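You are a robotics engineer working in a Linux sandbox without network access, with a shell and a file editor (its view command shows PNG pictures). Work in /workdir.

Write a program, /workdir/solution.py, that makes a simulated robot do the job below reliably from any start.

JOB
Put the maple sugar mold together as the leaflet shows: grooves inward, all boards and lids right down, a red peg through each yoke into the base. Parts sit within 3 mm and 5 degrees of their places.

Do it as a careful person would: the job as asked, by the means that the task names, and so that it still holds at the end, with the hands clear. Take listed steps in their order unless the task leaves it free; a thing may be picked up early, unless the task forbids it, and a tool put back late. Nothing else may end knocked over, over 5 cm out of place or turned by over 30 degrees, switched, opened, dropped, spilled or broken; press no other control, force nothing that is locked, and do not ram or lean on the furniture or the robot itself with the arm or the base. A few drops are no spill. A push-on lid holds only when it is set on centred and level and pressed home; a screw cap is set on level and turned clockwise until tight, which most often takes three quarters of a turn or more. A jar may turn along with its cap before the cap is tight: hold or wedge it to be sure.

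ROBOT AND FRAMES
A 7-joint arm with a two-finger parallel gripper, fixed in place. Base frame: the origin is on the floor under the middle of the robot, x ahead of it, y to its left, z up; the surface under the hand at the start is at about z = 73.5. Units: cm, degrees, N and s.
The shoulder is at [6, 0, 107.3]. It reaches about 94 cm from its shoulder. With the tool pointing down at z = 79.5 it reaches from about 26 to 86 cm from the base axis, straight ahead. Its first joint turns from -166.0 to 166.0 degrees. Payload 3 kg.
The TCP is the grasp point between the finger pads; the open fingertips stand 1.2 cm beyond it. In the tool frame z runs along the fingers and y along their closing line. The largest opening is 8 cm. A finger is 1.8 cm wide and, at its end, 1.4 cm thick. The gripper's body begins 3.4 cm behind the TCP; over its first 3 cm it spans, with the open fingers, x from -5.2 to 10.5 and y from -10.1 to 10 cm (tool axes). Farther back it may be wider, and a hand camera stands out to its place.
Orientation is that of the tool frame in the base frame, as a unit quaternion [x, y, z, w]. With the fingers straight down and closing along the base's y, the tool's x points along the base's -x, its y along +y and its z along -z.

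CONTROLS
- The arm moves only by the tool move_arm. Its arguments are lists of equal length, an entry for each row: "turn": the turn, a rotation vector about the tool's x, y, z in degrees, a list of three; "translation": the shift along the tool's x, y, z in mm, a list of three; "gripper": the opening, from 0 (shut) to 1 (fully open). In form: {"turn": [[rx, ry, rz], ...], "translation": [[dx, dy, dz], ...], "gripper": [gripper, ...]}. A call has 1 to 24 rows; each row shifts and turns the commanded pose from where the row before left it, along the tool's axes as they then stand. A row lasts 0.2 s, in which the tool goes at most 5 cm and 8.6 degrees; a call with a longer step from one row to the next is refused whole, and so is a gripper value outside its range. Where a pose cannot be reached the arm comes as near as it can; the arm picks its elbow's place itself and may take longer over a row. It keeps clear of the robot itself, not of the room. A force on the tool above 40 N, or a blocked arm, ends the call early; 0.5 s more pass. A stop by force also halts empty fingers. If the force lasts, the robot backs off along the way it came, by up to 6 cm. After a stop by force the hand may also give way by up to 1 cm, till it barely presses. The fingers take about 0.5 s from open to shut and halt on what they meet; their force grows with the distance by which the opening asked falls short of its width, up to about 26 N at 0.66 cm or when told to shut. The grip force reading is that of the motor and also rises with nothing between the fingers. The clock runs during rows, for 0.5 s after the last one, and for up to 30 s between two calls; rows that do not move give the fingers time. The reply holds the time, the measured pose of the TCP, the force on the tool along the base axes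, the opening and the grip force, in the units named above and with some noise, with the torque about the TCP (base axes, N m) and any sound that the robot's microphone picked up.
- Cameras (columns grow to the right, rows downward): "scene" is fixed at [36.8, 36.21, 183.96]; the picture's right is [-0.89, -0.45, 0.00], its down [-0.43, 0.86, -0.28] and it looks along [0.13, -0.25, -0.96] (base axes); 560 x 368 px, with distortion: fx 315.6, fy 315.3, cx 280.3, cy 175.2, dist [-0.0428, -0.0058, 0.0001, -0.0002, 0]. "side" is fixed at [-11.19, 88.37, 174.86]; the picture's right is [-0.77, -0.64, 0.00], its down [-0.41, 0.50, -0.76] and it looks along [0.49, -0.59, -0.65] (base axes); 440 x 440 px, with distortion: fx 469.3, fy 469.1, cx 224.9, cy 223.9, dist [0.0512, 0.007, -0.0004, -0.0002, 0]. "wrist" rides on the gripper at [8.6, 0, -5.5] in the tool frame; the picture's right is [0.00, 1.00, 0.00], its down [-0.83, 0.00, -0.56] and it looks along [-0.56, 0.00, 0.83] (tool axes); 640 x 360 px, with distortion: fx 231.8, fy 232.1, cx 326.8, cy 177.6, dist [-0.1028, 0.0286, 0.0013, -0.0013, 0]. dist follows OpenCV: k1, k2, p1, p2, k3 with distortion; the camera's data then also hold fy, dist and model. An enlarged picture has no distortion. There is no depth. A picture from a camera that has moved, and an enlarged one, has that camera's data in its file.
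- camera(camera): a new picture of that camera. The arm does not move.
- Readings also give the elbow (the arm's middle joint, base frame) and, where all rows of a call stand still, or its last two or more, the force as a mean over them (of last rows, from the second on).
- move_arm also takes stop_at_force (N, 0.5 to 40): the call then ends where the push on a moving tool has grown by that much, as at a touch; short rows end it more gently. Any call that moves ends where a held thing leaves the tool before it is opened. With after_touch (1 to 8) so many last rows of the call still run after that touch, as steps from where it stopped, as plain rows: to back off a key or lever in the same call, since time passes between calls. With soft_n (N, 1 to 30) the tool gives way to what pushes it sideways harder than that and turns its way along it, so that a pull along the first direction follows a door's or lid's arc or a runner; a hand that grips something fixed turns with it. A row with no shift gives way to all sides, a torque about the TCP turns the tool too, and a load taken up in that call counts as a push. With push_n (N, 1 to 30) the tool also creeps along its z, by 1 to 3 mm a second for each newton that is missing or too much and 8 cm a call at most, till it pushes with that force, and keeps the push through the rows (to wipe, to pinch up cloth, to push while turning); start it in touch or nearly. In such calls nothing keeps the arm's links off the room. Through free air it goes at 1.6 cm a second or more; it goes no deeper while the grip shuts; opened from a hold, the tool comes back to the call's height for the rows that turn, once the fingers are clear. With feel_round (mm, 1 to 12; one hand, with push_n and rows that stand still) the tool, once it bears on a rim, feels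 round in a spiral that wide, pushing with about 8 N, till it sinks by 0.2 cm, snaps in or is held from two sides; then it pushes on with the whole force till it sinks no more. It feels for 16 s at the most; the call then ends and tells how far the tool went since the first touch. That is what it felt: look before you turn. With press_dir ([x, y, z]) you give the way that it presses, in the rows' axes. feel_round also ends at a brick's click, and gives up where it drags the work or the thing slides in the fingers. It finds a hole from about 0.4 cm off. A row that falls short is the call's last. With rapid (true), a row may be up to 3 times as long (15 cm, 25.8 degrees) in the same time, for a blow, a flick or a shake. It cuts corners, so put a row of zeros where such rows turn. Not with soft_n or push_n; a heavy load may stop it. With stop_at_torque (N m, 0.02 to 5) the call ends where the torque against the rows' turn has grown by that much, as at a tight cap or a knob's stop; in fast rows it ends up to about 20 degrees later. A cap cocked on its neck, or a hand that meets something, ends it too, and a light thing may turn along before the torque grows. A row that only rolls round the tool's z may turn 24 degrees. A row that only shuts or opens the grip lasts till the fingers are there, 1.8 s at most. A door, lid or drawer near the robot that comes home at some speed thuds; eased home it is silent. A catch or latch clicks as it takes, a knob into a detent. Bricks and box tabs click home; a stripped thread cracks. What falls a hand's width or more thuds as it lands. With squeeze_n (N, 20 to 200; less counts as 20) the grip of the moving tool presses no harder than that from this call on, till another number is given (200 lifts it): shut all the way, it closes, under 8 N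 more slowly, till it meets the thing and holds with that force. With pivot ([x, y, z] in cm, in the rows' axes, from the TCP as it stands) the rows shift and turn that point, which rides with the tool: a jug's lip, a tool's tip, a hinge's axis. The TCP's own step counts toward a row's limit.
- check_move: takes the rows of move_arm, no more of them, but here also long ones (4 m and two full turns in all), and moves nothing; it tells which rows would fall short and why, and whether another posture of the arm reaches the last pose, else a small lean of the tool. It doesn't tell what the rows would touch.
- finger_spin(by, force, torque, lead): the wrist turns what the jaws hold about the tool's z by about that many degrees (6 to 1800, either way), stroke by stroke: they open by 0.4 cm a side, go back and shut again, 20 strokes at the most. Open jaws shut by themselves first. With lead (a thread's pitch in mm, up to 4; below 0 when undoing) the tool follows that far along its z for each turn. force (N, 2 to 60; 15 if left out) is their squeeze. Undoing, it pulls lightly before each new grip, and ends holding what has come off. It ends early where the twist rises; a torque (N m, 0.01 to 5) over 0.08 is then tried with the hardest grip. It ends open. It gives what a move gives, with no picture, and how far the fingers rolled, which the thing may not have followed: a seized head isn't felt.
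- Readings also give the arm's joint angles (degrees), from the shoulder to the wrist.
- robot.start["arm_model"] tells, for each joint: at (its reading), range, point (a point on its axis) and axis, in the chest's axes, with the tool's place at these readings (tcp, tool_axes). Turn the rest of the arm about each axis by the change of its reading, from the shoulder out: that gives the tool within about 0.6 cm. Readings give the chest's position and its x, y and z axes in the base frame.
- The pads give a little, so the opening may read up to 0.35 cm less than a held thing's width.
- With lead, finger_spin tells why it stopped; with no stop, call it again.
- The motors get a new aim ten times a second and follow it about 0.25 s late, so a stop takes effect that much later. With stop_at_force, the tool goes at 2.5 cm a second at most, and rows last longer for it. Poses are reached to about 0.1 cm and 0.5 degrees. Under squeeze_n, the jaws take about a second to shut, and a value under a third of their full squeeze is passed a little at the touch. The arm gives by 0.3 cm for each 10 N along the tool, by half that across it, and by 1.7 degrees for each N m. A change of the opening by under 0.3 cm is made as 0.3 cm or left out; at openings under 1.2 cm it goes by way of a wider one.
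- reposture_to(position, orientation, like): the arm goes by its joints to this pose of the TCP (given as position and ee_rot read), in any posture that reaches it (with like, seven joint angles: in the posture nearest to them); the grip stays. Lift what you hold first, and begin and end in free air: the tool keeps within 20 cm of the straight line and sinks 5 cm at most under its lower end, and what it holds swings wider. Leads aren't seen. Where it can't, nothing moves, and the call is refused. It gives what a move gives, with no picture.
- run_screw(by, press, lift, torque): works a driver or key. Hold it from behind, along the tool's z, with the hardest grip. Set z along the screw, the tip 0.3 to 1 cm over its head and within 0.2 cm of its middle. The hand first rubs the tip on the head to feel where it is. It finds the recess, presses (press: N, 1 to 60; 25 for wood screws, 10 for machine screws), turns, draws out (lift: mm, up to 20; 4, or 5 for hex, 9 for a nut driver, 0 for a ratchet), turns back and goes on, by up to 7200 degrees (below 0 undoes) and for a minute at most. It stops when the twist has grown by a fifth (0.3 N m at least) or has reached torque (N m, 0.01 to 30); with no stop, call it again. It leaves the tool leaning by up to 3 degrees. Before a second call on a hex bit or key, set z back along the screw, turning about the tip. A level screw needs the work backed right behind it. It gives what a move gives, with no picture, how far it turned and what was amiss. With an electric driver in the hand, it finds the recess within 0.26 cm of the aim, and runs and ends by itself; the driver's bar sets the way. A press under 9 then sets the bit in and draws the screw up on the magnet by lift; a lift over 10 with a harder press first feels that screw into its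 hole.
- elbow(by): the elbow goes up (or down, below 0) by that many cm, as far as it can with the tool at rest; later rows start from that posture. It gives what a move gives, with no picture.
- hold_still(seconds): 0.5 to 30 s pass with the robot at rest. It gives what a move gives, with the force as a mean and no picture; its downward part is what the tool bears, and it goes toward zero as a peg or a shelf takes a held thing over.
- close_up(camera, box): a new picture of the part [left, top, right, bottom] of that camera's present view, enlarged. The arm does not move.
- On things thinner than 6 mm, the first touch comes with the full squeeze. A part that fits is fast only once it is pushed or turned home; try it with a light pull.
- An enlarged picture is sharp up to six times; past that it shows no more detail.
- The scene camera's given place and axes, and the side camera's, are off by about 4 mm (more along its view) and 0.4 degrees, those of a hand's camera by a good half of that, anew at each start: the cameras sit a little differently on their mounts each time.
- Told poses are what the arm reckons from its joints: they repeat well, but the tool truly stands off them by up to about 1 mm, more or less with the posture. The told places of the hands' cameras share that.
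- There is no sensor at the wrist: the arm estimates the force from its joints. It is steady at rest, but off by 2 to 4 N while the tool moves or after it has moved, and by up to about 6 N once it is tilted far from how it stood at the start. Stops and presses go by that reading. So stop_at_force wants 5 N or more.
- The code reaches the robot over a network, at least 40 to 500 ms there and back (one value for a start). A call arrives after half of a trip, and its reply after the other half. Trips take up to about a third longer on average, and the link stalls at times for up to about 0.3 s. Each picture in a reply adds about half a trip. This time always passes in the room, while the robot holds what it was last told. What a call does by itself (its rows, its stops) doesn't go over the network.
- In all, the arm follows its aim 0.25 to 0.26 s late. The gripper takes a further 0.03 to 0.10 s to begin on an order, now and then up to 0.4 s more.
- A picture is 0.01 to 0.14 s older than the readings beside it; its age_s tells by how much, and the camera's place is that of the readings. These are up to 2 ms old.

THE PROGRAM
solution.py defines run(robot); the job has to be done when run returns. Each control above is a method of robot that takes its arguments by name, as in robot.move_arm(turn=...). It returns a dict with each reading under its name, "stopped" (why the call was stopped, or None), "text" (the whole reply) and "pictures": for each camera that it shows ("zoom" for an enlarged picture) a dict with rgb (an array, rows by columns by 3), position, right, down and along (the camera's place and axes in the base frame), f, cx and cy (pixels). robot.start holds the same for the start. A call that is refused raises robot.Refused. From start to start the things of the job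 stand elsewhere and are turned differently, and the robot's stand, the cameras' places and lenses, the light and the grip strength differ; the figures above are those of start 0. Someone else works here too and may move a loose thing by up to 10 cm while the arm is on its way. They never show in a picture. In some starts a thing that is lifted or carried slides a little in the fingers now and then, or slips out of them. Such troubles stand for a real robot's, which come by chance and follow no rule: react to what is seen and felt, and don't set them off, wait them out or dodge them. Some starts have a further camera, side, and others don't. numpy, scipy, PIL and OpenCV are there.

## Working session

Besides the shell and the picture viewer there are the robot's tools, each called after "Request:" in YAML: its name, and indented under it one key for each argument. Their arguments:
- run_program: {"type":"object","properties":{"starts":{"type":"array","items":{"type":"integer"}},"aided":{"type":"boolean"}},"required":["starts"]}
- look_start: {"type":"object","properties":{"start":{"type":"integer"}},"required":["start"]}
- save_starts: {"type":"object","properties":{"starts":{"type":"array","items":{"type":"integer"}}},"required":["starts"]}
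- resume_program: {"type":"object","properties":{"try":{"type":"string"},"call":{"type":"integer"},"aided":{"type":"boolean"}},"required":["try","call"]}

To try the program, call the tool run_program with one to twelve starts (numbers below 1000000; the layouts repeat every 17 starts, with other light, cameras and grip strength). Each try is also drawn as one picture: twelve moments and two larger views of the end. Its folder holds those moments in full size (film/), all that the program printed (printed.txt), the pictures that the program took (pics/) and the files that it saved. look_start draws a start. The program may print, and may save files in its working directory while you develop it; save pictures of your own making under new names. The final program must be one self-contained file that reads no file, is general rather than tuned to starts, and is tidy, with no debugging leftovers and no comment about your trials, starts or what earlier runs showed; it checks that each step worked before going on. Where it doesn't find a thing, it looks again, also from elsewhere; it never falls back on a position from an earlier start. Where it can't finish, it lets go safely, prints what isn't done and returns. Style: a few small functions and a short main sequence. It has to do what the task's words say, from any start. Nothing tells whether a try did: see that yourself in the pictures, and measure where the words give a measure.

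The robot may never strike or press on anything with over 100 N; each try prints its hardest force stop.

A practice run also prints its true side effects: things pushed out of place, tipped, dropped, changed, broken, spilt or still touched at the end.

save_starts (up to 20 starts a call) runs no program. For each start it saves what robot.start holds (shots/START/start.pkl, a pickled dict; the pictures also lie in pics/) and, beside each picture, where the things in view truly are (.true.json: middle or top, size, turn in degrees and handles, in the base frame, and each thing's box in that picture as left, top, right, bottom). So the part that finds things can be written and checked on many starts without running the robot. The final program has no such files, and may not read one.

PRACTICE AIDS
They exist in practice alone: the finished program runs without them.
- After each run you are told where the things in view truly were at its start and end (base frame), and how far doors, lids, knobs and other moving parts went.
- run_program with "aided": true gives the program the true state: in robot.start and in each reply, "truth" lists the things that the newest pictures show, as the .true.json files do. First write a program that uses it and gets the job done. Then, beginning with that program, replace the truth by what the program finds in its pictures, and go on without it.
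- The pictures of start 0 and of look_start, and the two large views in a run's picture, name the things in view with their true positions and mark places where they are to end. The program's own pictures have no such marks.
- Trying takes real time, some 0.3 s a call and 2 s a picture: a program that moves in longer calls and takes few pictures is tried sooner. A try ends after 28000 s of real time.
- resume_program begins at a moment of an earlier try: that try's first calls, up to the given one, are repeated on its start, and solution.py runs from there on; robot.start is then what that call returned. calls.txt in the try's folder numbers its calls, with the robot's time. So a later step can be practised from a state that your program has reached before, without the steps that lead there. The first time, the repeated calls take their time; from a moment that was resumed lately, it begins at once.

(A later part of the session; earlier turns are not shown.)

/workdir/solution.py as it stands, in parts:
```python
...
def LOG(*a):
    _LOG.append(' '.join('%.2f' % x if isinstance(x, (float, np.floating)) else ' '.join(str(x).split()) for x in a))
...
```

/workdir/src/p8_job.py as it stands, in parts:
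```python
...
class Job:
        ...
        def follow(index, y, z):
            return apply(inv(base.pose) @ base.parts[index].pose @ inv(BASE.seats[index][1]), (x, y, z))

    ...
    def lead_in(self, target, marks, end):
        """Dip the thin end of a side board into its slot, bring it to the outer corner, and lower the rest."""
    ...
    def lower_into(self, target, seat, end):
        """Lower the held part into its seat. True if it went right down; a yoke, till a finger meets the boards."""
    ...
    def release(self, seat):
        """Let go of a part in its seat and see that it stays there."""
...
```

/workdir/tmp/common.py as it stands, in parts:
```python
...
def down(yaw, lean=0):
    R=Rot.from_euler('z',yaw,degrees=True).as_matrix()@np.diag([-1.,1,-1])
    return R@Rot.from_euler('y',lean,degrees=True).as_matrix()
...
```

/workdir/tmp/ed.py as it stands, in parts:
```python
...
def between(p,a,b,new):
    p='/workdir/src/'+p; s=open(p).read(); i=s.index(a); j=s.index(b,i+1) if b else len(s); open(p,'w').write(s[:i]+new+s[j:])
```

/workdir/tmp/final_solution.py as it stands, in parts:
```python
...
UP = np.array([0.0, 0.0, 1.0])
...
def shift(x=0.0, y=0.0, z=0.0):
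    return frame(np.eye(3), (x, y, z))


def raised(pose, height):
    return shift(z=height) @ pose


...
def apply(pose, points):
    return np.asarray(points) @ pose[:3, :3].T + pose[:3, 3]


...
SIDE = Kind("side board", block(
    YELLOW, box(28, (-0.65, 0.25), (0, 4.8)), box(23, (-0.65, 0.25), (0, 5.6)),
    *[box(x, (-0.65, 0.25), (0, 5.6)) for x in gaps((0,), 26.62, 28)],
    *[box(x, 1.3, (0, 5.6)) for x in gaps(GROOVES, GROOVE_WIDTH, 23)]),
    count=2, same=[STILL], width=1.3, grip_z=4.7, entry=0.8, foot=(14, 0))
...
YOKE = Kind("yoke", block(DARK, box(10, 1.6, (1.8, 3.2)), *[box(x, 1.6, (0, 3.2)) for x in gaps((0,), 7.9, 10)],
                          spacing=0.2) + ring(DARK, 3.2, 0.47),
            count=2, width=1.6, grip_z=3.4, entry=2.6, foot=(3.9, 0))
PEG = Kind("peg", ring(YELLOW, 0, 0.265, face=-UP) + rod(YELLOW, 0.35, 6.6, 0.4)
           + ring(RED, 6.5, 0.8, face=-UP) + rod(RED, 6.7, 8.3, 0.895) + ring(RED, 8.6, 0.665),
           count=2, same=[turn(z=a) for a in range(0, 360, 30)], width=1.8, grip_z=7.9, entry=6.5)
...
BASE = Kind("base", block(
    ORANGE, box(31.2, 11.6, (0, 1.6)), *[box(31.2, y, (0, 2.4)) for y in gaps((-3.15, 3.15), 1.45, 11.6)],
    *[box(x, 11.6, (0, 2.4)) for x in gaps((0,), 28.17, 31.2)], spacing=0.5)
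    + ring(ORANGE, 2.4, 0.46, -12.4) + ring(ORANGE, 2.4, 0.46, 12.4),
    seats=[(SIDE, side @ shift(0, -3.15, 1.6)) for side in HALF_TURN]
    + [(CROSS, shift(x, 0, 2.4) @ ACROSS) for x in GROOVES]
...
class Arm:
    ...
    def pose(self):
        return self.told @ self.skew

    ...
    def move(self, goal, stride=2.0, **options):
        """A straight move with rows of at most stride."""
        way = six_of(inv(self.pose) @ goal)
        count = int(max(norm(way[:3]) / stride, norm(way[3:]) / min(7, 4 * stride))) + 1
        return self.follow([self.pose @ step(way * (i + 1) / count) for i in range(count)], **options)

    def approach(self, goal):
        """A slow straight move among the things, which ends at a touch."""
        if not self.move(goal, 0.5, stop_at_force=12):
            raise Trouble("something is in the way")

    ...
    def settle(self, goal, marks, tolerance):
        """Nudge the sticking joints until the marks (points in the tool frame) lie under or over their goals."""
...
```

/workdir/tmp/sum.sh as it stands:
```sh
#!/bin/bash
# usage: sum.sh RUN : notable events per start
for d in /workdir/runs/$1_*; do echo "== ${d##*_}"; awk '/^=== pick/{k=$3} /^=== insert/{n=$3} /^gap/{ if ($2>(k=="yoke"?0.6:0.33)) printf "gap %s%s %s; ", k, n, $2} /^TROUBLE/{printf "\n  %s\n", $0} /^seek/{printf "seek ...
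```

```bash
cd /workdir; bash tmp/sum.sh 057 | cut -c1-220; for d in runs/057_*; do echo $d; awk '/^=== pick/{k=$3; if (p) printf "%s:- ", p; p=k} /^inland/{printf "%s:%s ", k, $NF; p=""} END{print ""}' $d/log.txt;  awk '/^=== pick/{k=$3} /^gap/{ if (k=="yoke") printf "%s ", $2} END{print ""}' $d/log.txt; done
```

```text
== start341

  TROUBLE the side board fell out of the fingers 125.60
seek side 12; 
  TROUBLE the cross board fell out of the fingers 485.00
seek cross 6; 
  TROUBLE the yoke fell out of the fingers 667.10
seek yoke 6; drag; 
  TROUBLE the yoke had to be pulled clear 808.40
seek yoke 6; set; set; 
  TROUBLE the peg fell out of the fingers 1086.00
seek peg 6; set; 
== start344

  TROUBLE the cross board fell out of the fingers 418.40
seek cross 6; set; 
  TROUBLE the yoke fell out of the fingers 682.80
seek yoke 6; set; miss; 
  TROUBLE the arm fell short 838.50
set; 
  TROUBLE the yoke does not go in 898.40
set; 
  TROUBLE the yoke fell out of the fingers 1054.50

  TROUBLE the peg fell out of the fingers 1225.30
seek peg 6; set; 
  TROUBLE the grip on the lid failed 1527.50
gap lid13 0.35; 
  TROUBLE the lid fell out of the fingers 1696.50
seek lid 12; set; 
== start345

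  TROUBLE the side board fell out of the fingers 136.00
seek side 12; drag; 
  TROUBLE the side board had to be pulled clear 258.90
seek side 6; drag; 
  TROUBLE the side board had to be pulled clear 371.80
seek side 6; set; set; set; push; badroute 2; 
  TROUBLE the cross board fell out of the fingers 827.70
seek cross 6; 
  TROUBLE the yoke fell out of the fingers 1003.90
gap yoke8 0.64; 
  TROUBLE the peg fell out of the fingers 1181.30
seek peg 6; set; 
== start346

  TROUBLE the cross board fell out of the fingers 416.80
seek cross 12; set; set; 
  TROUBLE the yoke fell out of the fingers 715.30

  TROUBLE the peg fell out of the fingers 906.70
seek peg 6; set; 
runs/057_start341
side:- side:- side:- cross:- cross:- cross:- cross:- cross:- cross:4.00 yoke:- yoke:4.00 yoke:- yoke:4.00 yoke:4.00 peg:- peg:- peg:4.50 peg:6.84 lid:4.00 lid:- lid:- 
0.44 0.02 
runs/057_start344
side:- side:- cross:5.50 cross:4.00 cross:4.00 cross:- cross:- cross:4.00 cross:4.00 yoke:4.00 yoke:5.50 yoke:- yoke:4.00 yoke:- yoke:4.00 peg:6.97 peg:- peg:4.36 peg:7.00 lid:- lid:- lid:- lid:- lid:4.00 lid:- 
0.31 0.38 
runs/057_start345
side:- side:- side:- side:- side:- cross:4.00 cross:4.00 cross:4.00 cross:4.00 cross:4.00 cross:4.00 yoke:4.00 yoke:4.00 yoke:4.00 peg:6.84 peg:- peg:- peg:6.97 lid:- lid:- lid:- lid:5.50 
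0.64 0.24 0.41 
runs/057_start346
side:- side:- cross:4.00 cross:4.00 cross:4.00 cross:4.00 cross:4.00 cross:- cross:- cross:- yoke:4.00 yoke:4.00 yoke:4.00 peg:6.95 peg:4.45 peg:4.47 peg:6.91 lid:- lid:4.00 lid:4.00 lid:4.00 
0.31 0.35 
```

```bash
cd /workdir; awk '/INJECTED/{n++} n==2' runs/057_start344/log.txt | grep -v "^confirm\|^snap\|^part\|^sits\|^find\|^settle" | cut -c1-200 | head -50; grep -B14 "grip on the lid failed" runs/057_start344/log.txt | cut -c1-200
```

```text
INJECTED 7 [52.52, -4.6, 86.51]
TROUBLE the yoke fell out of the fingers 682.80
untangle [-14.2, 17.7, 79.2, 102.5, -14.3, 92.1, 12.0]
seek yoke 6 [51.42 -6.13 74.37] 0.78 [ 53.02 -5.63 74.34 76.65 -54.57 -55.57]
=== pick yoke [ 53.02 -5.63 74.3 77.21 -55.15 -55.15] grip [ -4.82 1.02 1.6 22.86 -114.93 -114.93] 0.00 3.20 5.60 [110.99 -21.01 -8.06] 774.50
grip 3.12 28.20 [-2.0, -0.7, 0.4]
inland [ 3.11 -0.39 -0. ] 5.50
=== set down [ 43. 40.4 78.5 -69.28 69.28 69.28] [-49.37 -51.13 -43.88]
route 0 10.50 6 [3, 2, 43, 4, 3]
miss [ 1.55 0.05 8.99 0.11 -20.37 -0.23] (np.float64(-49.36728408679021), np.float64(-51.13367645465981), np.float64(-43.877532600138146)) [-31.9, -30.8, 91.1, 144.5, -42.7, 16.5, 105.1]
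TROUBLE the arm fell short 838.50
=== set down [ 61.39 7.2 78.5 -110.4 29.58 110.4 ] [ 52.37 53.36 -41.14]
route 0 10.50 6 [3, 1, 20, 4, 3]
hold 0.90 228 [ 0. 0.01 0.03 -0.41 -3.51 -0.45] 3.12 #44
STOP stopped in row 10: the force on the tool chang [-0.7, -0.2, 1.2] [59.5, 7.11, 83.42] 894.50
down [-0.08 0.04 0.01 0.1 -0.14 -0. ] [-0.7, -0.2, 1.2] [4.2, 25.7, -9.8, 132.9, 105.0, 60.0, -154.9]
TROUBLE the yoke does not go in 898.40
route 0 0.00 6 [4, 4, 23, 1, 3]
=== pick yoke [ 61.3 7.11 78.5 -110.79 29.04 110.79] grip [ -4.2 0. 2.5 0. -30. 0. ] 0.00 1.60 4.00 [141.71 -37.18 -47.09] 947.10
route 0 0.00 6 [3, 1, 14, 4, 3]
grip 1.60 27.90 [-2.8, -0.6, 3.0]
=== set down [ 49. 35. 73.5 0. 0. -15. ] [-57.9 -25.69 -16.12]
route 0 10.50 6 [3, 4, 44, 4, 3]
hold 0.91 177 [-0.01 0.02 -0.11 0.05 -2.3 0.01] 1.60 #47
STOP stopped in row 10: the force on the tool chang [-1.5, -0.6, 1.3] [44.92, 36.14, 76.03] 989.60
down [ 0.04 0.06 0.18 -0.08 -0.74 -0.02] [-1.5, -0.6, 1.3] [87.2, 40.6, -40.5, 133.5, -31.3, 4.1, 102.5]
=== pick yoke [ 49. 35. 73.5 0. 0. -15. ] grip [ 0. 0. 3.4 0. -0. 180. ] 0.00 1.60 4.00 [125.86 0. 0. ] 993.50
grip 1.52 28.00 [-2.6, -1.4, 5.3]
inland [ 6. 0.03 -0. ] 4.00
=== insert 8 1018.40
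hold 0.96 162 [-0. 0.01 -0.05 0.31 -0.05 -0.01] 1.52 #49
enter [[38.8, 0.1, 22.4], [-39.2, -0.0, 22.3]] [-1.0, 0.4, 1.7]
STOP stopped in row 14: the force on the tool chang [-0.4, 0.4, 1.3] [66.33, 28.43, 81.91] 1034.10
gap 0.31 [[39.1, 0.2, 3.2], [-38.9, 0.1, 3.1]] [-0.4, 0.4, 1.3] [0.24, -0.1, 0.11]
=== pick yoke [ 46.16 3.26 73.5 0. 0. -17.05] grip [ 3.5 0. 3.48 12.56 -0. 179.56] 0.00 1.60 4.00 [160.01 2.73 7.52] 1039.20
grip 1.52 27.80 [-0.8, 0.5, 1.0]
STOP stopped in row 4: the held thing left the tool [-1.3, 1.0, 1.2] [49.46, 2.21, 78.99] 1054.50
TROUBLE the yoke fell out of the fingers 1054.50
=== pick yoke [ 46.23 3.22 73.5 0. 0. 163.05] grip [-3.5 0. 3.48 0. -8. 0. ] 0.00 1.60 4.00 [160.15 2.72 7.52] 1103.80
grip 1.52 27.90 [-1.1, -0.2, 0.6]
inland [ 3.6 1.74 -0. ] 4.00
=== insert 7 1129.00
hold 0.95 162 [ 0.05 0.01 -0.06 0.12 -0. 0.21] 1.52 #55
enter [[39.1, 0.0, 22.8], [-38.9, 0.1, 22.4]] [-0.4, 0.2, 2.0]
STOP stopped in row 13: the force on the tool chang [-1.4, 0.1, 1.6] [47.0, 12.39, 81.97] 1148.00
gap 0.38 [[38.7, 0.4, 4.0], [-39.3, 0.5, 3.6]] [-1.4, 0.1, 1.6] [0.06, -0.13, 0.16]
=== pick peg [ 51.28 -21.53 74.1 0. 0. 170.14] grip [ 0. 0. 7.9 0. -0. 180. ] 0.00 1.80 4.20 [15.57 0. -0. ] 1201.30
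grip 1.70 28.20 [-0.9, -0.4, 0.6]
inland [ 3.18 9.48 -0. ] 6.97
confirm lid 0.89 996 [-0.02 -0. 0.05 -0.02 -0. 0.01]
confirm lid 0.84 737 [-0.07 0.02 0.08 -0.01 -0. -0.44]
confirm leaflet 0.92 465 [-0.04 -0.03 0.01 -0.04 0. 0.03]
snap 23 survey
snap 24 inspect
confirm base 0.90 2357 [ 0.08 0.07 0.08 -0.15 0.04 0.01]
sits 10 0.90 113 [-0.02 -0.08 0.03 -0.03 0.14 -0.01] 0.09 #74
sits 9 0.87 112 [-0.04 0.01 0.03 0.81 -0.23 0.02] 0.09 #74
sits 8 0.95 392 [-0.08 -0.03 0. -0.53 -0.33 0.88] 0.15 #74
sits 7 0.90 391 [-0.06 0.09 -0.03 0.61 -0.21 0.6 ] 0.17 #74
=== pick lid [ 76.85 -11.29 73.5 0. -0. 152.85] grip [ 0. 0. 3. -0. -0. -90.] -0.00 1.80 4.20 [71.9 0. -0. ] 1511.90
confirm lid 0.71 209 [ 0.17 0.07 0.12 0.03 -0.01 0.14] #75
settle 0 [[-0.0, -0.1]]
grip 0.00 20.80 [-0.8, -0.1, 0.3]
TROUBLE the grip on the lid failed 1527.50
```

```bash
cd /workdir/tmp; cat > e83.py <<'E'
from ed import *
between('p8_job.py','    def lower_into(self, target, seat, end):','    def release(self, seat):','''    def lower_into(self, target, seat, end):
        """Lower the held part into its seat. True if it went right down."""
        arm, load, kind = self.arm, self.arm.load, self.arm.load.kind
        marks = apply(load.pose, np.outer((1, -1), (*kind.foot, 0)))
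        above = raised(target, kind.entry + 0.15) @ inv(load.pose)
        if kind is SIDE:
            self.lead_in(target, marks, end)
        else:
            arm.approach(raised(above, 0.6))
            arm.settle(above, marks, 0.035)
            arm.move(raised(arm.pose, -1.2 if kind is PEG else -0.5), 0.1, stop_at_force=6)
        LOG('enter', (apply(inv(target) @ arm.pose, marks) * 10).round(1).tolist(), arm.reply['wrist_force'])
        if kind is PEG and not arm.stopped:
            hole = (self.scene.base.pose @ BASE.seats[seat][1])[:3, 3]
            over_hole = shift(*hole - target[:3, 3] + 1.3 * UP) @ target @ inv(load.pose)
            if arm.move(over_hole, 0.3, stop_at_force=7):
                arm.settle(over_hole, marks, 0.05)
        if not arm.stopped:
            arm.move(raised(arm.pose, -0.45 - (arm.pose @ load.pose - target)[2, 3]), 0.2, stop_at_force=7)
        if self.press_home(target):
            return True
        arm.move(raised(arm.pose, above[2, 3] + 0.6 - arm.pose[2, 3]), 0.5)
        return False

    def press_home(self, target):
        """Press on a yoke, or feel round with a peg, that has stopped short. True if the part is down.

        A yoke counts as down once a finger meets the cross board beside it; let go, it sinks the rest of the way.
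        """
        arm, kind = self.arm, self.arm.load.kind

        def is_down():
            LOG('gap', (arm.pose @ arm.load.pose - target)[2, 3], arm.reply['wrist_force'], arm.reply['wrist_torque'])
            return (arm.pose @ arm.load.pose - target)[2, 3] < (0.6 if kind is YOKE else 0.33)

        for options in {YOKE: [{}], PEG: [dict(feel_round=3)] * 2}.get(kind, []):
            if not is_down():
                arm.follow([], rest=4, **options, **arm.pressing)
        return is_down()

''')
E
python3 e83.py; python3 final.py && python3 lint.py; cp final_solution.py ../solution.py; cp -r ../src src_058; cd ..; python3 -c "import solution"; grep -n -A16 "def press_home" solution.py; grep -n -A14 "def lift_inland" solution.py; grep -n "#" solution.py | grep -v "# ------" | head -20
```

```text
1766 lines; longest 120
unused def run
over120 0
1630:    def press_home(self, target):
1631-        """Press on a yoke, or feel round with a peg, that has stopped short. True if the part is down.
1632-
1633-        A yoke counts as down once a finger meets the cross board beside it; let go, it sinks the rest of the way.
1634-        """
1635-        arm, kind = self.arm, self.arm.load.kind
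1636-
1637-        def is_down():
1638-            return (arm.pose @ arm.load.pose - target)[2, 3] < (0.6 if kind is YOKE else 0.33)
1639-
1640-        for options in {YOKE: [{}], PEG: [dict(feel_round=3)] * 2}.get(kind, []):
1641-            if not is_down():
1642-                arm.follow([], rest=4, **options, **arm.pressing)
1643-        return is_down()
1644-
1645-    def release(self, seat):
1646-        """Let go of a part in its seat and see that it stays there."""
1476:    def lift_inland(self):
1477-        """Near an edge of the table, raise a small part on a slant that leads away from that edge."""
1478-        arm, start = self.arm, self.arm.pose
1479-        height, way = lowest(arm.solids(start)), self.scene.way_inland(start[:3, 3])
1480-        for level in np.arange(max(height, TABLE + 4), TRAVEL_LEVEL, 1.5) if norm(way) > 2 else ():
1481-            slant = [raised(shift(*share * way) @ start, level - height + share * (TRAVEL_LEVEL - level))
1482-                     for share in np.linspace(0, 1, 9)]
1483-            if all(reachable(tool) and not collides(arm.solids(tool), self.scene.solids(), 1.4) for tool in slant):
1484-                upward = [raised(start, rise) for rise in np.arange(0, level - height, 1.5)]
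1485-                if not arm.follow(upward + slant):
1486-                    raise Trouble("the arm was stopped on its way")
1487-                return
1488-
1489-    def draw_in(self, rack):
1490-        """With one side board gripped in the rack, pull the rack in until the other one is within reach too."""
261:# The base's top edges: a frame in the middle of each, with y pointing inward, and its half length.
476:# Against the table top: the ranges of hue (from red toward yellow), of saturation and of lightness.
1056:# Pairs of faces by which a part can be turned over: the axis across them, their distance and a point between them.
```

Request:
run_program:
  starts: [347,348,349,350,351,352]

```text
start 347: the program ran to its end; ended at 1158 s after 627 calls; force stops 0; side effects: none; picture: runs/058_start347/film.png
truly, at the start (base frame, cm): sugar mold base middle [73.2, 12.5, 74.7], turned -91.0 degrees; grooved side board middle [81.0, 47.9, 76.9], turned -84.0 degrees; grooved side board middle [75.6, 47.3, 76.9], turned 96.0 degrees; cross board middle [60.7, 52.5, 76.5], turned -85.0 degrees; cross board middle [61.1, 48.3, 76.5], turned -85.0 degrees; cross board middle [61.4, 44.1, 76.5], turned -85.0 degrees; cross board middle [61.8, 39.9, 76.5], turned -85.0 degrees; cross board middle [62.1, 35.8, 76.5], turned -85.0 degrees; dark yoke middle [56.6, 0.4, 75.1], turned -83.0 degrees; red peg middle [63.0, -31.4, 78.4], turned -67.0 degrees; dark yoke middle [57.8, -19.4, 75.1], turned -80.0 degrees; red peg middle [67.6, -29.4, 78.4], turned -67.0 degrees; press lid middle [65.7, -9.4, 75.3], turned -123.0 degrees; press lid middle [72.1, -21.4, 75.3], turned -91.0 degrees; press lid middle [76.4, -10.8, 75.3], turned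 70.0 degrees; press lid middle [90.3, -18.7, 75.3], turned -74.0 degrees
truly, at the end (base frame, cm): sugar mold base middle [73.2, 12.4, 74.7], turned -91.0 degrees; grooved side board middle [76.4, 12.3, 77.9], turned -91.0 degrees; grooved side board middle [70.1, 12.4, 77.9], turned 89.0 degrees; cross board middle [73.4, 22.8, 78.3], turned -91.0 degrees; cross board middle [73.3, 17.6, 78.3], turned -91.0 degrees; cross board middle [73.3, 12.4, 78.3], turned -91.0 degrees; cross board middle [73.2, 7.2, 78.3], turned -91.0 degrees; cross board middle [73.1, 2.0, 78.3], turned -91.0 degrees; dark yoke middle [73.4, 24.7, 79.7], turned -91.0 degrees; red peg middle [73.1, -0.1, 79.1], turned -31.0 degrees; dark yoke middle [73.1, -0.1, 79.7], turned -91.0 degrees; red peg middle [73.4, 24.8, 79.1], turned -20.0 degrees; press lid middle [73.4, 20.1, 81.7], turned -91.0 degrees; press lid middle [73.1, 4.6, 81.7], turned -91.0 degrees; press lid middle [73.3, 15.0, 81.7], turned 89.0 degrees; press lid middle [73.2, 9.7, 81.7], turned -91.0 degrees
Looking again, because the cross board fell out of the fingers.
Looking again, because the peg fell out of the fingers.
The mold is put together.

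start 348: the program ran to its end; ended at 1054 s after 581 calls; force stops 0; side effects: none; picture: runs/058_start348/film.png
truly, at the start (base frame, cm): sugar mold base middle [35.5, 49.8, 74.7], turned 90.0 degrees; grooved side board middle [22.8, 81.5, 76.9], turned -37.0 degrees; grooved side board middle [19.5, 77.2, 76.9], turned 143.0 degrees; cross board middle [7.1, 71.8, 76.5], turned -70.0 degrees; cross board middle [8.6, 67.9, 76.5], turned -70.0 degrees; cross board middle [10.0, 63.9, 76.5], turned -70.0 degrees; cross board middle [11.4, 60.0, 76.5], turned -70.0 degrees; cross board middle [12.9, 56.0, 76.5], turned -70.0 degrees; dark yoke middle [43.3, 26.8, 75.1], turned 112.0 degrees; red peg middle [68.0, 27.5, 78.4], turned -77.0 degrees; dark yoke middle [47.8, 20.3, 75.1], turned -63.0 degrees; red peg middle [72.9, 28.6, 78.4], turned -77.0 degrees; press lid middle [53.5, 37.0, 75.3], turned -33.0 degrees; press lid middle [61.5, 34.3, 75.3], turned -54.0 degrees; press lid middle [66.8, 48.3, 75.3], turned -59.0 degrees; press lid middle [73.9, 39.7, 75.3], turned -40.0 degrees
truly, at the end (base frame, cm): sugar mold base middle [35.4, 49.6, 74.7], turned 90.0 degrees; grooved side board middle [38.6, 49.6, 77.9], turned -91.0 degrees; grooved side board middle [32.2, 49.7, 77.9], turned 90.0 degrees; cross board middle [35.4, 60.0, 78.3], turned -91.0 degrees; cross board middle [35.4, 54.8, 78.3], turned -91.0 degrees; cross board middle [35.3, 49.6, 78.3], turned -91.0 degrees; cross board middle [35.3, 44.4, 78.3], turned -91.0 degrees; cross board middle [35.2, 39.2, 78.3], turned -90.0 degrees; dark yoke middle [35.3, 37.2, 79.7], turned -91.0 degrees; red peg middle [35.5, 62.0, 79.1], turned -59.0 degrees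; dark yoke middle [35.5, 62.0, 79.7], turned 89.0 degrees; red peg middle [35.3, 37.3, 79.1], turned -79.0 degrees; press lid middle [35.5, 52.1, 81.7], turned -90.0 degrees; press lid middle [35.4, 47.0, 81.7], turned -90.0 degrees; press lid middle [35.3, 41.9, 81.7], turned -90.0 degrees; press lid middle [35.5, 57.3, 81.7], turned -91.0 degrees
Looking again, because the lid fell out of the fingers.
The mold is put together.

start 349: the program ran to its end; ended at 899 s after 522 calls; force stops 0; side effects: none; picture: runs/058_start349/film.png
truly, at the start (base frame, cm): sugar mold base middle [64.8, 16.8, 74.7], turned -81.0 degrees; grooved side board middle [69.4, 52.1, 76.9], turned -108.0 degrees; grooved side board middle [64.3, 53.8, 76.9], turned 72.0 degrees; cross board middle [48.6, 60.2, 76.5], turned -88.0 degrees; cross board middle [48.7, 56.0, 76.5], turned -88.0 degrees; cross board middle [48.9, 51.8, 76.5], turned -88.0 degrees; cross board middle [49.0, 47.6, 76.5], turned -88.0 degrees; cross board middle [49.2, 43.4, 76.5], turned -88.0 degrees; dark yoke middle [49.1, 5.6, 75.1], turned -160.0 degrees; red peg middle [44.3, -23.5, 78.4], turned -103.0 degrees; dark yoke middle [45.4, -6.9, 75.1], turned -42.0 degrees; red peg middle [49.2, -24.6, 78.4], turned -103.0 degrees; press lid middle [62.9, -6.8, 75.3], turned -96.0 degrees; press lid middle [63.8, -16.9, 75.3], turned -79.0 degrees; press lid middle [71.0, -5.5, 75.3], turned -90.0 degrees; press lid middle [72.7, -19.6, 75.3], turned 70.0 degrees
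truly, at the end (base frame, cm): sugar mold base middle [64.8, 16.8, 74.7], turned -81.0 degrees; grooved side board middle [67.9, 17.3, 77.9], turned -81.0 degrees; grooved side board middle [61.6, 16.4, 77.9], turned 98.0 degrees; cross board middle [66.3, 6.6, 78.3], turned 98.0 degrees; cross board middle [65.6, 11.7, 78.3], turned 99.0 degrees; cross board middle [64.9, 16.8, 78.3], turned 99.0 degrees; cross board middle [63.3, 27.1, 78.3], turned 98.0 degrees; cross board middle [64.1, 22.0, 78.3], turned -82.0 degrees; dark yoke middle [66.6, 4.5, 79.7], turned 99.0 degrees; red peg middle [66.6, 4.5, 79.1], turned -51.0 degrees; dark yoke middle [63.0, 29.0, 79.7], turned -82.0 degrees; red peg middle [63.0, 29.0, 79.1], turned -22.0 degrees; press lid middle [64.5, 19.4, 81.7], turned -82.0 degrees; press lid middle [65.9, 9.1, 81.7], turned -82.0 degrees; press lid middle [65.2, 14.3, 81.7], turned 99.0 degrees; press lid middle [63.7, 24.6, 81.7], turned 98.0 degrees
The mold is put together.

start 350: the program ran to its end; ended at 2295 s after 991 calls; force stops 0; side effects: none; picture: runs/058_start350/film.png
truly, at the start (base frame, cm): sugar mold base middle [61.3, 13.2, 74.7], turned -155.0 degrees; grooved side board middle [72.3, 42.5, 76.9], turned -91.0 degrees; grooved side board middle [66.9, 42.6, 76.9], turned 89.0 degrees; cross board middle [57.8, 52.9, 76.5], turned -109.0 degrees; cross board middle [56.5, 48.9, 76.5], turned -109.0 degrees; cross board middle [55.1, 44.9, 76.5], turned -109.0 degrees; cross board middle [53.8, 40.9, 76.5], turned -109.0 degrees; cross board middle [52.5, 36.9, 76.5], turned -109.0 degrees; dark yoke middle [50.2, -4.8, 75.1], turned -82.0 degrees; red peg middle [65.5, -22.6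, 78.4], turned -122.0 degrees; dark yoke middle [51.8, -16.9, 75.1], turned -122.0 degrees; red peg middle [69.8, -25.2, 78.4], turned -122.0 degrees; press lid middle [67.7, -6.7, 75.3], turned -76.0 degrees; press lid middle [63.3, -14.7, 75.3], turned -88.0 degrees; press lid middle [84.7, -5.9, 75.3], turned -90.0 degrees; press lid middle [80.2, -14.5, 75.3], turned -70.0 degrees
truly, at the end (base frame, cm): sugar mold base middle [61.5, 12.9, 74.7], turned -155.0 degrees; grooved side board middle [62.9, 10.1, 77.9], turned -155.0 degrees; grooved side board middle [60.3, 15.8, 77.9], turned 25.0 degrees; cross board middle [71.1, 17.3, 78.3], turned -155.0 degrees; cross board middle [66.3, 15.1, 78.3], turned -155.0 degrees; cross board middle [61.6, 13.0, 78.3], turned -155.0 degrees; cross board middle [56.9, 10.8, 78.3], turned -155.0 degrees; cross board middle [52.2, 8.7, 78.3], turned -155.0 degrees; dark yoke middle [50.3, 7.7, 79.7], turned 24.0 degrees; red peg middle [72.9, 18.0, 79.1], turned -125.0 degrees; dark yoke middle [72.9, 18.1, 79.7], turned 25.0 degrees; red peg middle [50.3, 7.7, 79.1], turned -125.0 degrees; press lid middle [64.0, 14.0, 81.7], turned 25.0 degrees; press lid middle [59.4, 11.8, 81.7], turned 25.0 degrees; press lid middle [54.6, 9.7, 81.7], turned -155.0 degrees; press lid middle [68.7, 16.1, 81.7], turned 25.0 degrees
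Looking again, because the side board does not sit right.
Looking again, because the side board had to be pulled clear.
Looking again, because the side board had to be pulled clear.
Looking again, because the side board had to be pulled clear.
Looking again, because the side board had to be pulled clear.
Looking again, because the side board had to be pulled clear.
Looking again, because the side board had to be pulled clear.
Looking again, because the side board is not where it was.
Looking again, because the side board had to be pulled clear.
Looking again, because the side board had to be pulled clear.
The mold is put together.

start 351: the program ran to its end; ended at 1249 s after 624 calls; force stops 0; side effects: none; picture: runs/058_start351/film.png
truly, at the start (base frame, cm): sugar mold base middle [32.5, 39.4, 74.7], turned -144.0 degrees; grooved side board middle [16.4, 74.1, 76.9], turned -18.0 degrees; grooved side board middle [14.7, 68.9, 76.9], turned 162.0 degrees; cross board middle [0.8, 56.1, 76.5], turned -30.0 degrees; cross board middle [4.4, 54.0, 76.5], turned -30.0 degrees; cross board middle [8.0, 51.9, 76.5], turned -30.0 degrees; cross board middle [11.7, 49.8, 76.5], turned -30.0 degrees; cross board middle [15.3, 47.6, 76.5], turned -30.0 degrees; dark yoke middle [43.8, 17.2, 75.1], turned 129.0 degrees; red peg middle [56.7, 1.1, 78.4], turned -74.0 degrees; dark yoke middle [48.2, 6.0, 75.1], turned 90.0 degrees; red peg middle [61.5, 2.5, 78.4], turned -74.0 degrees; press lid middle [49.0, 35.9, 75.3], turned -61.0 degrees; press lid middle [55.9, 20.6, 75.3], turned -124.0 degrees; press lid middle [63.2, 30.1, 75.3], turned -73.0 degrees; press lid middle [75.6, 40.7, 75.3], turned -123.0 degrees
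truly, at the end (base frame, cm): sugar mold base middle [32.7, 39.6, 74.7], turned -144.0 degrees; grooved side board middle [34.5, 37.0, 77.9], turned -144.0 degrees; grooved side board middle [30.8, 42.1, 77.9], turned 36.0 degrees; cross board middle [24.2, 33.5, 78.3], turned 36.0 degrees; cross board middle [28.5, 36.6, 78.3], turned 36.0 degrees; cross board middle [32.7, 39.6, 78.3], turned 36.0 degrees; cross board middle [41.1, 45.7, 78.3], turned 36.0 degrees; cross board middle [36.8, 42.6, 78.3], turned 36.0 degrees; dark yoke middle [22.7, 32.2, 79.7], turned -144.0 degrees; red peg middle [42.7, 46.8, 79.1], turned -13.0 degrees; dark yoke middle [42.7, 46.7, 79.7], turned -144.0 degrees; red peg middle [22.6, 32.2, 79.1], turned -24.0 degrees; press lid middle [30.6, 38.0, 81.7], turned -144.0 degrees; press lid middle [38.8, 44.1, 81.7], turned -144.0 degrees; press lid middle [34.7, 41.1, 81.7], turned 36.0 degrees; press lid middle [26.4, 34.9, 81.7], turned -144.0 degrees
Looking again, because the lid is not where it was.
Looking again, because the lid fell out of the fingers.
The mold is put together.

start 352: the program ran to its end; ended at 1032 s after 524 calls; force stops 0; side effects: none; picture: runs/058_start352/film.png
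truly, at the start (base frame, cm): sugar mold base middle [57.4, 7.6, 74.7], turned -94.0 degrees; grooved side board middle [70.4, 42.3, 76.9], turned -96.0 degrees; grooved side board middle [65.0, 42.9, 76.9], turned 84.0 degrees; cross board middle [49.4, 48.8, 76.5], turned -66.0 degrees; cross board middle [51.1, 45.0, 76.5], turned -66.0 degrees; cross board middle [52.8, 41.2, 76.5], turned -66.0 degrees; cross board middle [54.5, 37.3, 76.5], turned -66.0 degrees; cross board middle [56.2, 33.5, 76.5], turned -66.0 degrees; dark yoke middle [44.8, -2.1, 75.1], turned -146.0 degrees; red peg middle [47.1, -33.4, 78.4], turned -123.0 degrees; dark yoke middle [48.1, -25.5, 75.1], turned -59.0 degrees; red peg middle [51.3, -36.1, 78.4], turned -123.0 degrees; press lid middle [53.2, -14.4, 75.3], turned -67.0 degrees; press lid middle [60.1, -23.6, 75.3], turned 173.0 degrees; press lid middle [70.4, -9.3, 75.3], turned -91.0 degrees; press lid middle [71.1, -20.4, 75.3], turned -113.0 degrees
truly, at the end (base frame, cm): sugar mold base middle [57.3, 7.7, 74.7], turned -94.0 degrees; grooved side board middle [60.5, 7.5, 77.9], turned -94.0 degrees; grooved side board middle [54.2, 8.0, 77.9], turned 86.0 degrees; cross board middle [58.2, 18.1, 78.3], turned -94.0 degrees; cross board middle [57.8, 13.0, 78.3], turned -94.0 degrees; cross board middle [57.4, 7.7, 78.3], turned -94.0 degrees; cross board middle [57.0, 2.5, 78.3], turned -94.0 degrees; cross board middle [56.6, -2.7, 78.3], turned -94.0 degrees; dark yoke middle [58.2, 20.0, 79.7], turned -94.0 degrees; red peg middle [58.2, 20.0, 79.1], turned -35.0 degrees; dark yoke middle [56.4, -4.7, 79.7], turned -94.0 degrees; red peg middle [56.4, -4.7, 79.1], turned -85.0 degrees; press lid middle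 [57.2, 5.1, 81.7], turned -94.0 degrees; press lid middle [57.9, 15.5, 81.7], turned -94.0 degrees; press lid middle [56.8, -0.2, 81.7], turned -94.0 degrees; press lid middle [57.6, 10.2, 81.7], turned -93.0 degrees
The mold is put together.
```

View /workdir/runs/058_start350/film.png

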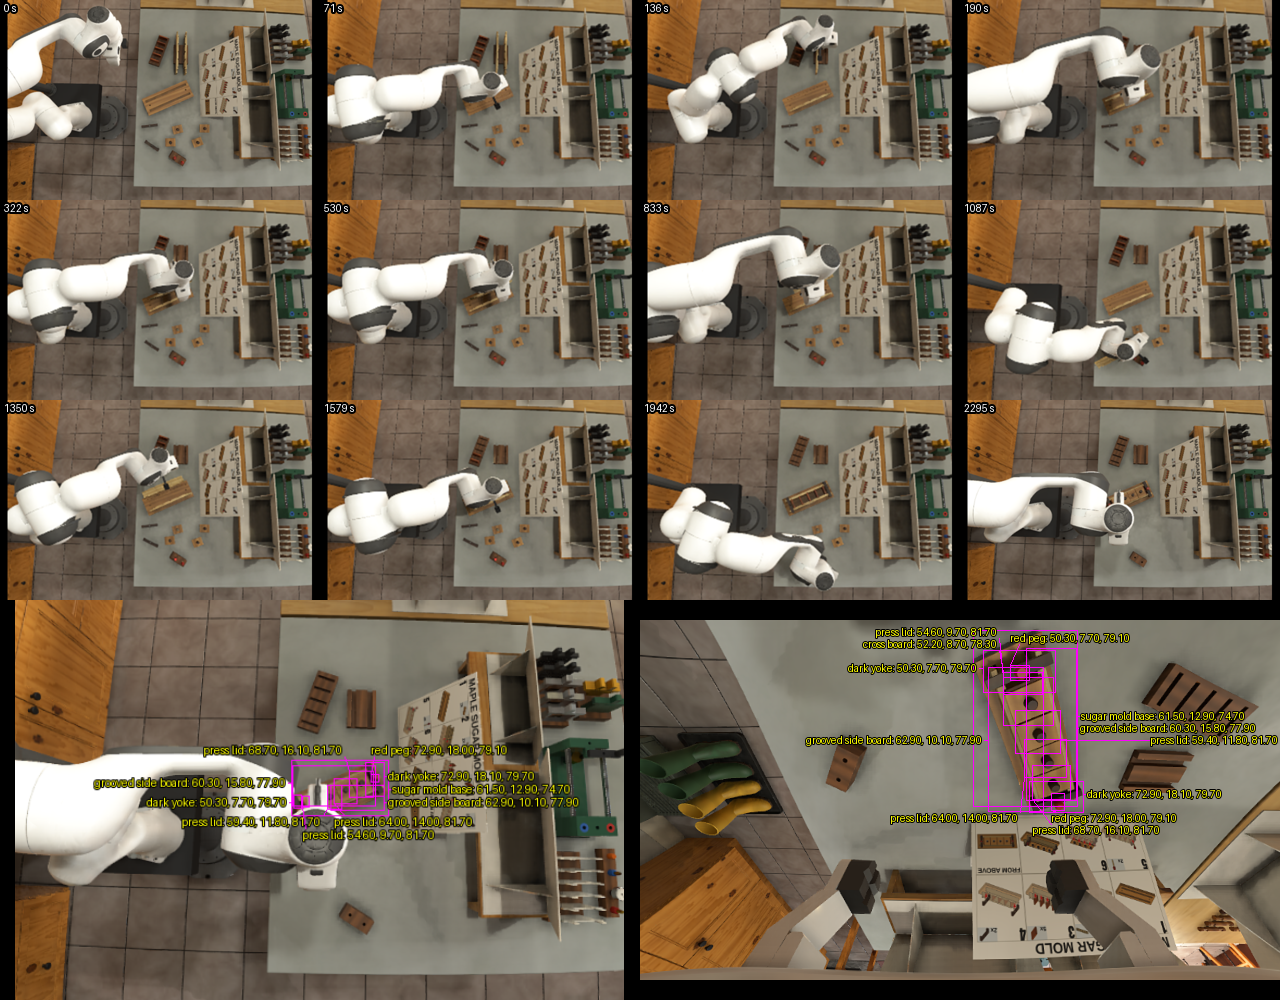

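```bash
cd /workdir; sed -n 20,110p runs/058_start350/calls.txt | cut -c1-190; ls runs/058_start350/pics | grep png | head -24 | tr '\n' ' '
```

```text
20 66.6 s hold_still
21 66.9 s close_up
22 71.2 s move_arm
23 72.5 s hold_still
24 72.7 s close_up
25 74.6 s move_arm
26 75.9 s hold_still
27 76.1 s close_up
28 84.9 s move_arm
29 86.2 s hold_still
30 86.4 s close_up
31 89.1 s move_arm
32 91.1 s move_arm
33 92.6 s move_arm
34 94.5 s move_arm
35 99.5 s move_arm
36 100.8 s hold_still
37 101.1 s close_up
38 102.5 s hold_still
39 102.8 s close_up
40 107.5 s move_arm
41 108.5 s move_arm
42 109.4 s move_arm
43 110.4 s move_arm
44 111.3 s move_arm
45 112.3 s move_arm
46 113.3 s move_arm
47 114.2 s move_arm
48 115.2 s move_arm
49 117.5 s move_arm
50 118.7 s move_arm
51 120.6 s move_arm
52 122.0 s move_arm
53 123.3 s move_arm
54 125.0 s move_arm
55 126.5 s move_arm
56 128.7 s move_arm
57 129.9 s hold_still
58 130.2 s close_up
59 134.6 s move_arm
60 135.9 s hold_still
61 136.1 s close_up
62 138.9 s move_arm
63 140.9 s move_arm
64 142.5 s move_arm
65 144.2 s move_arm
66 148.8 s move_arm
67 150.1 s hold_still
68 150.3 s close_up
69 152.8 s hold_still
70 153.1 s close_up
71 157.9 s move_arm
72 158.9 s move_arm
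73 159.8 s move_arm
74 160.8 s move_arm
75 161.8 s move_arm
76 164.1 s move_arm
77 165.2 s move_arm
78 167.2 s move_arm
79 168.6 s move_arm
80 169.9 s move_arm
81 171.3 s move_arm
82 172.8 s move_arm
83 175.0 s move_arm
84 176.3 s hold_still
85 176.5 s close_up
86 178.4 s move_arm
87 180.3 s move_arm
88 184.1 s move_arm
89 185.4 s hold_still
90 185.6 s close_up
91 188.9 s move_arm
92 190.2 s hold_still
93 190.4 s close_up
94 193.7 s move_arm
95 195.0 s hold_still
96 195.3 s close_up
97 198.6 s move_arm
98 199.8 s hold_still
99 200.1 s close_up
100 208.7 s move_arm
101 210.3 s move_arm
102 211.5 s hold_still
103 211.8 s close_up
104 217.5 s move_arm
105 220.3 s move_arm
106 221.5 s hold_still
107 221.8 s close_up
108 237.3 s move_arm
109 238.6 s hold_still
110 238.8 s close_up
000_scene.png 000_side.png 000_wrist.png 003_zoom.png 007_zoom.png 011_zoom.png 015_zoom.png 020_zoom.png 023_zoom.png 028_zoom.png 032_zoom.png 035_zoom.png 039_zoom.png 048_zoom.png 050_zoom.png 073_zoom.png 077_zoom.png 085_zoom.png 088_zoom.png 1001_zoom.png 1010_zoom.png 1013_zoom.png 1021_zoom.png 1023_zoom.png 
```

```bash
cd /workdir/runs/058_start350/pics; ls *_zoom.png | sort -n | head -30 | tr '\n' ' '; python3 - <<'E'
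import glob,cv2,numpy as np
fs=sorted(glob.glob('*_zoom.png'),key=lambda s:int(s.split('_')[0]))
sel=[fs[i] for i in (10,11,12,14,15,16,17,22,23)]
print(sel)
ims=[cv2.resize(cv2.imread(f),(560,315)) for f in sel]
for im,f in zip(ims,sel): cv2.putText(im,f,(5,20),0,.6,(0,255,0),2)
cv2.imwrite('/workdir/tmp/a.png',np.vstack([np.hstack(ims[i:i+3]) for i in (0,3,6)]))
E
```

```text
003_zoom.png 007_zoom.png 011_zoom.png 015_zoom.png 020_zoom.png 023_zoom.png 028_zoom.png 032_zoom.png 035_zoom.png 039_zoom.png 048_zoom.png 050_zoom.png 073_zoom.png 077_zoom.png 085_zoom.png 088_zoom.png 105_zoom.png 111_zoom.png 115_zoom.png 118_zoom.png 121_zoom.png 126_zoom.png 131_zoom.png 135_zoom.png 138_zoom.png 142_zoom.png 154_zoom.png 157_zoom.png 160_zoom.png 164_zoom.png ['048_zoom.png', '050_zoom.png', '073_zoom.png', '085_zoom.png', '088_zoom.png', '105_zoom.png', '111_zoom.png', '131_zoom.png', '135_zoom.png']
```

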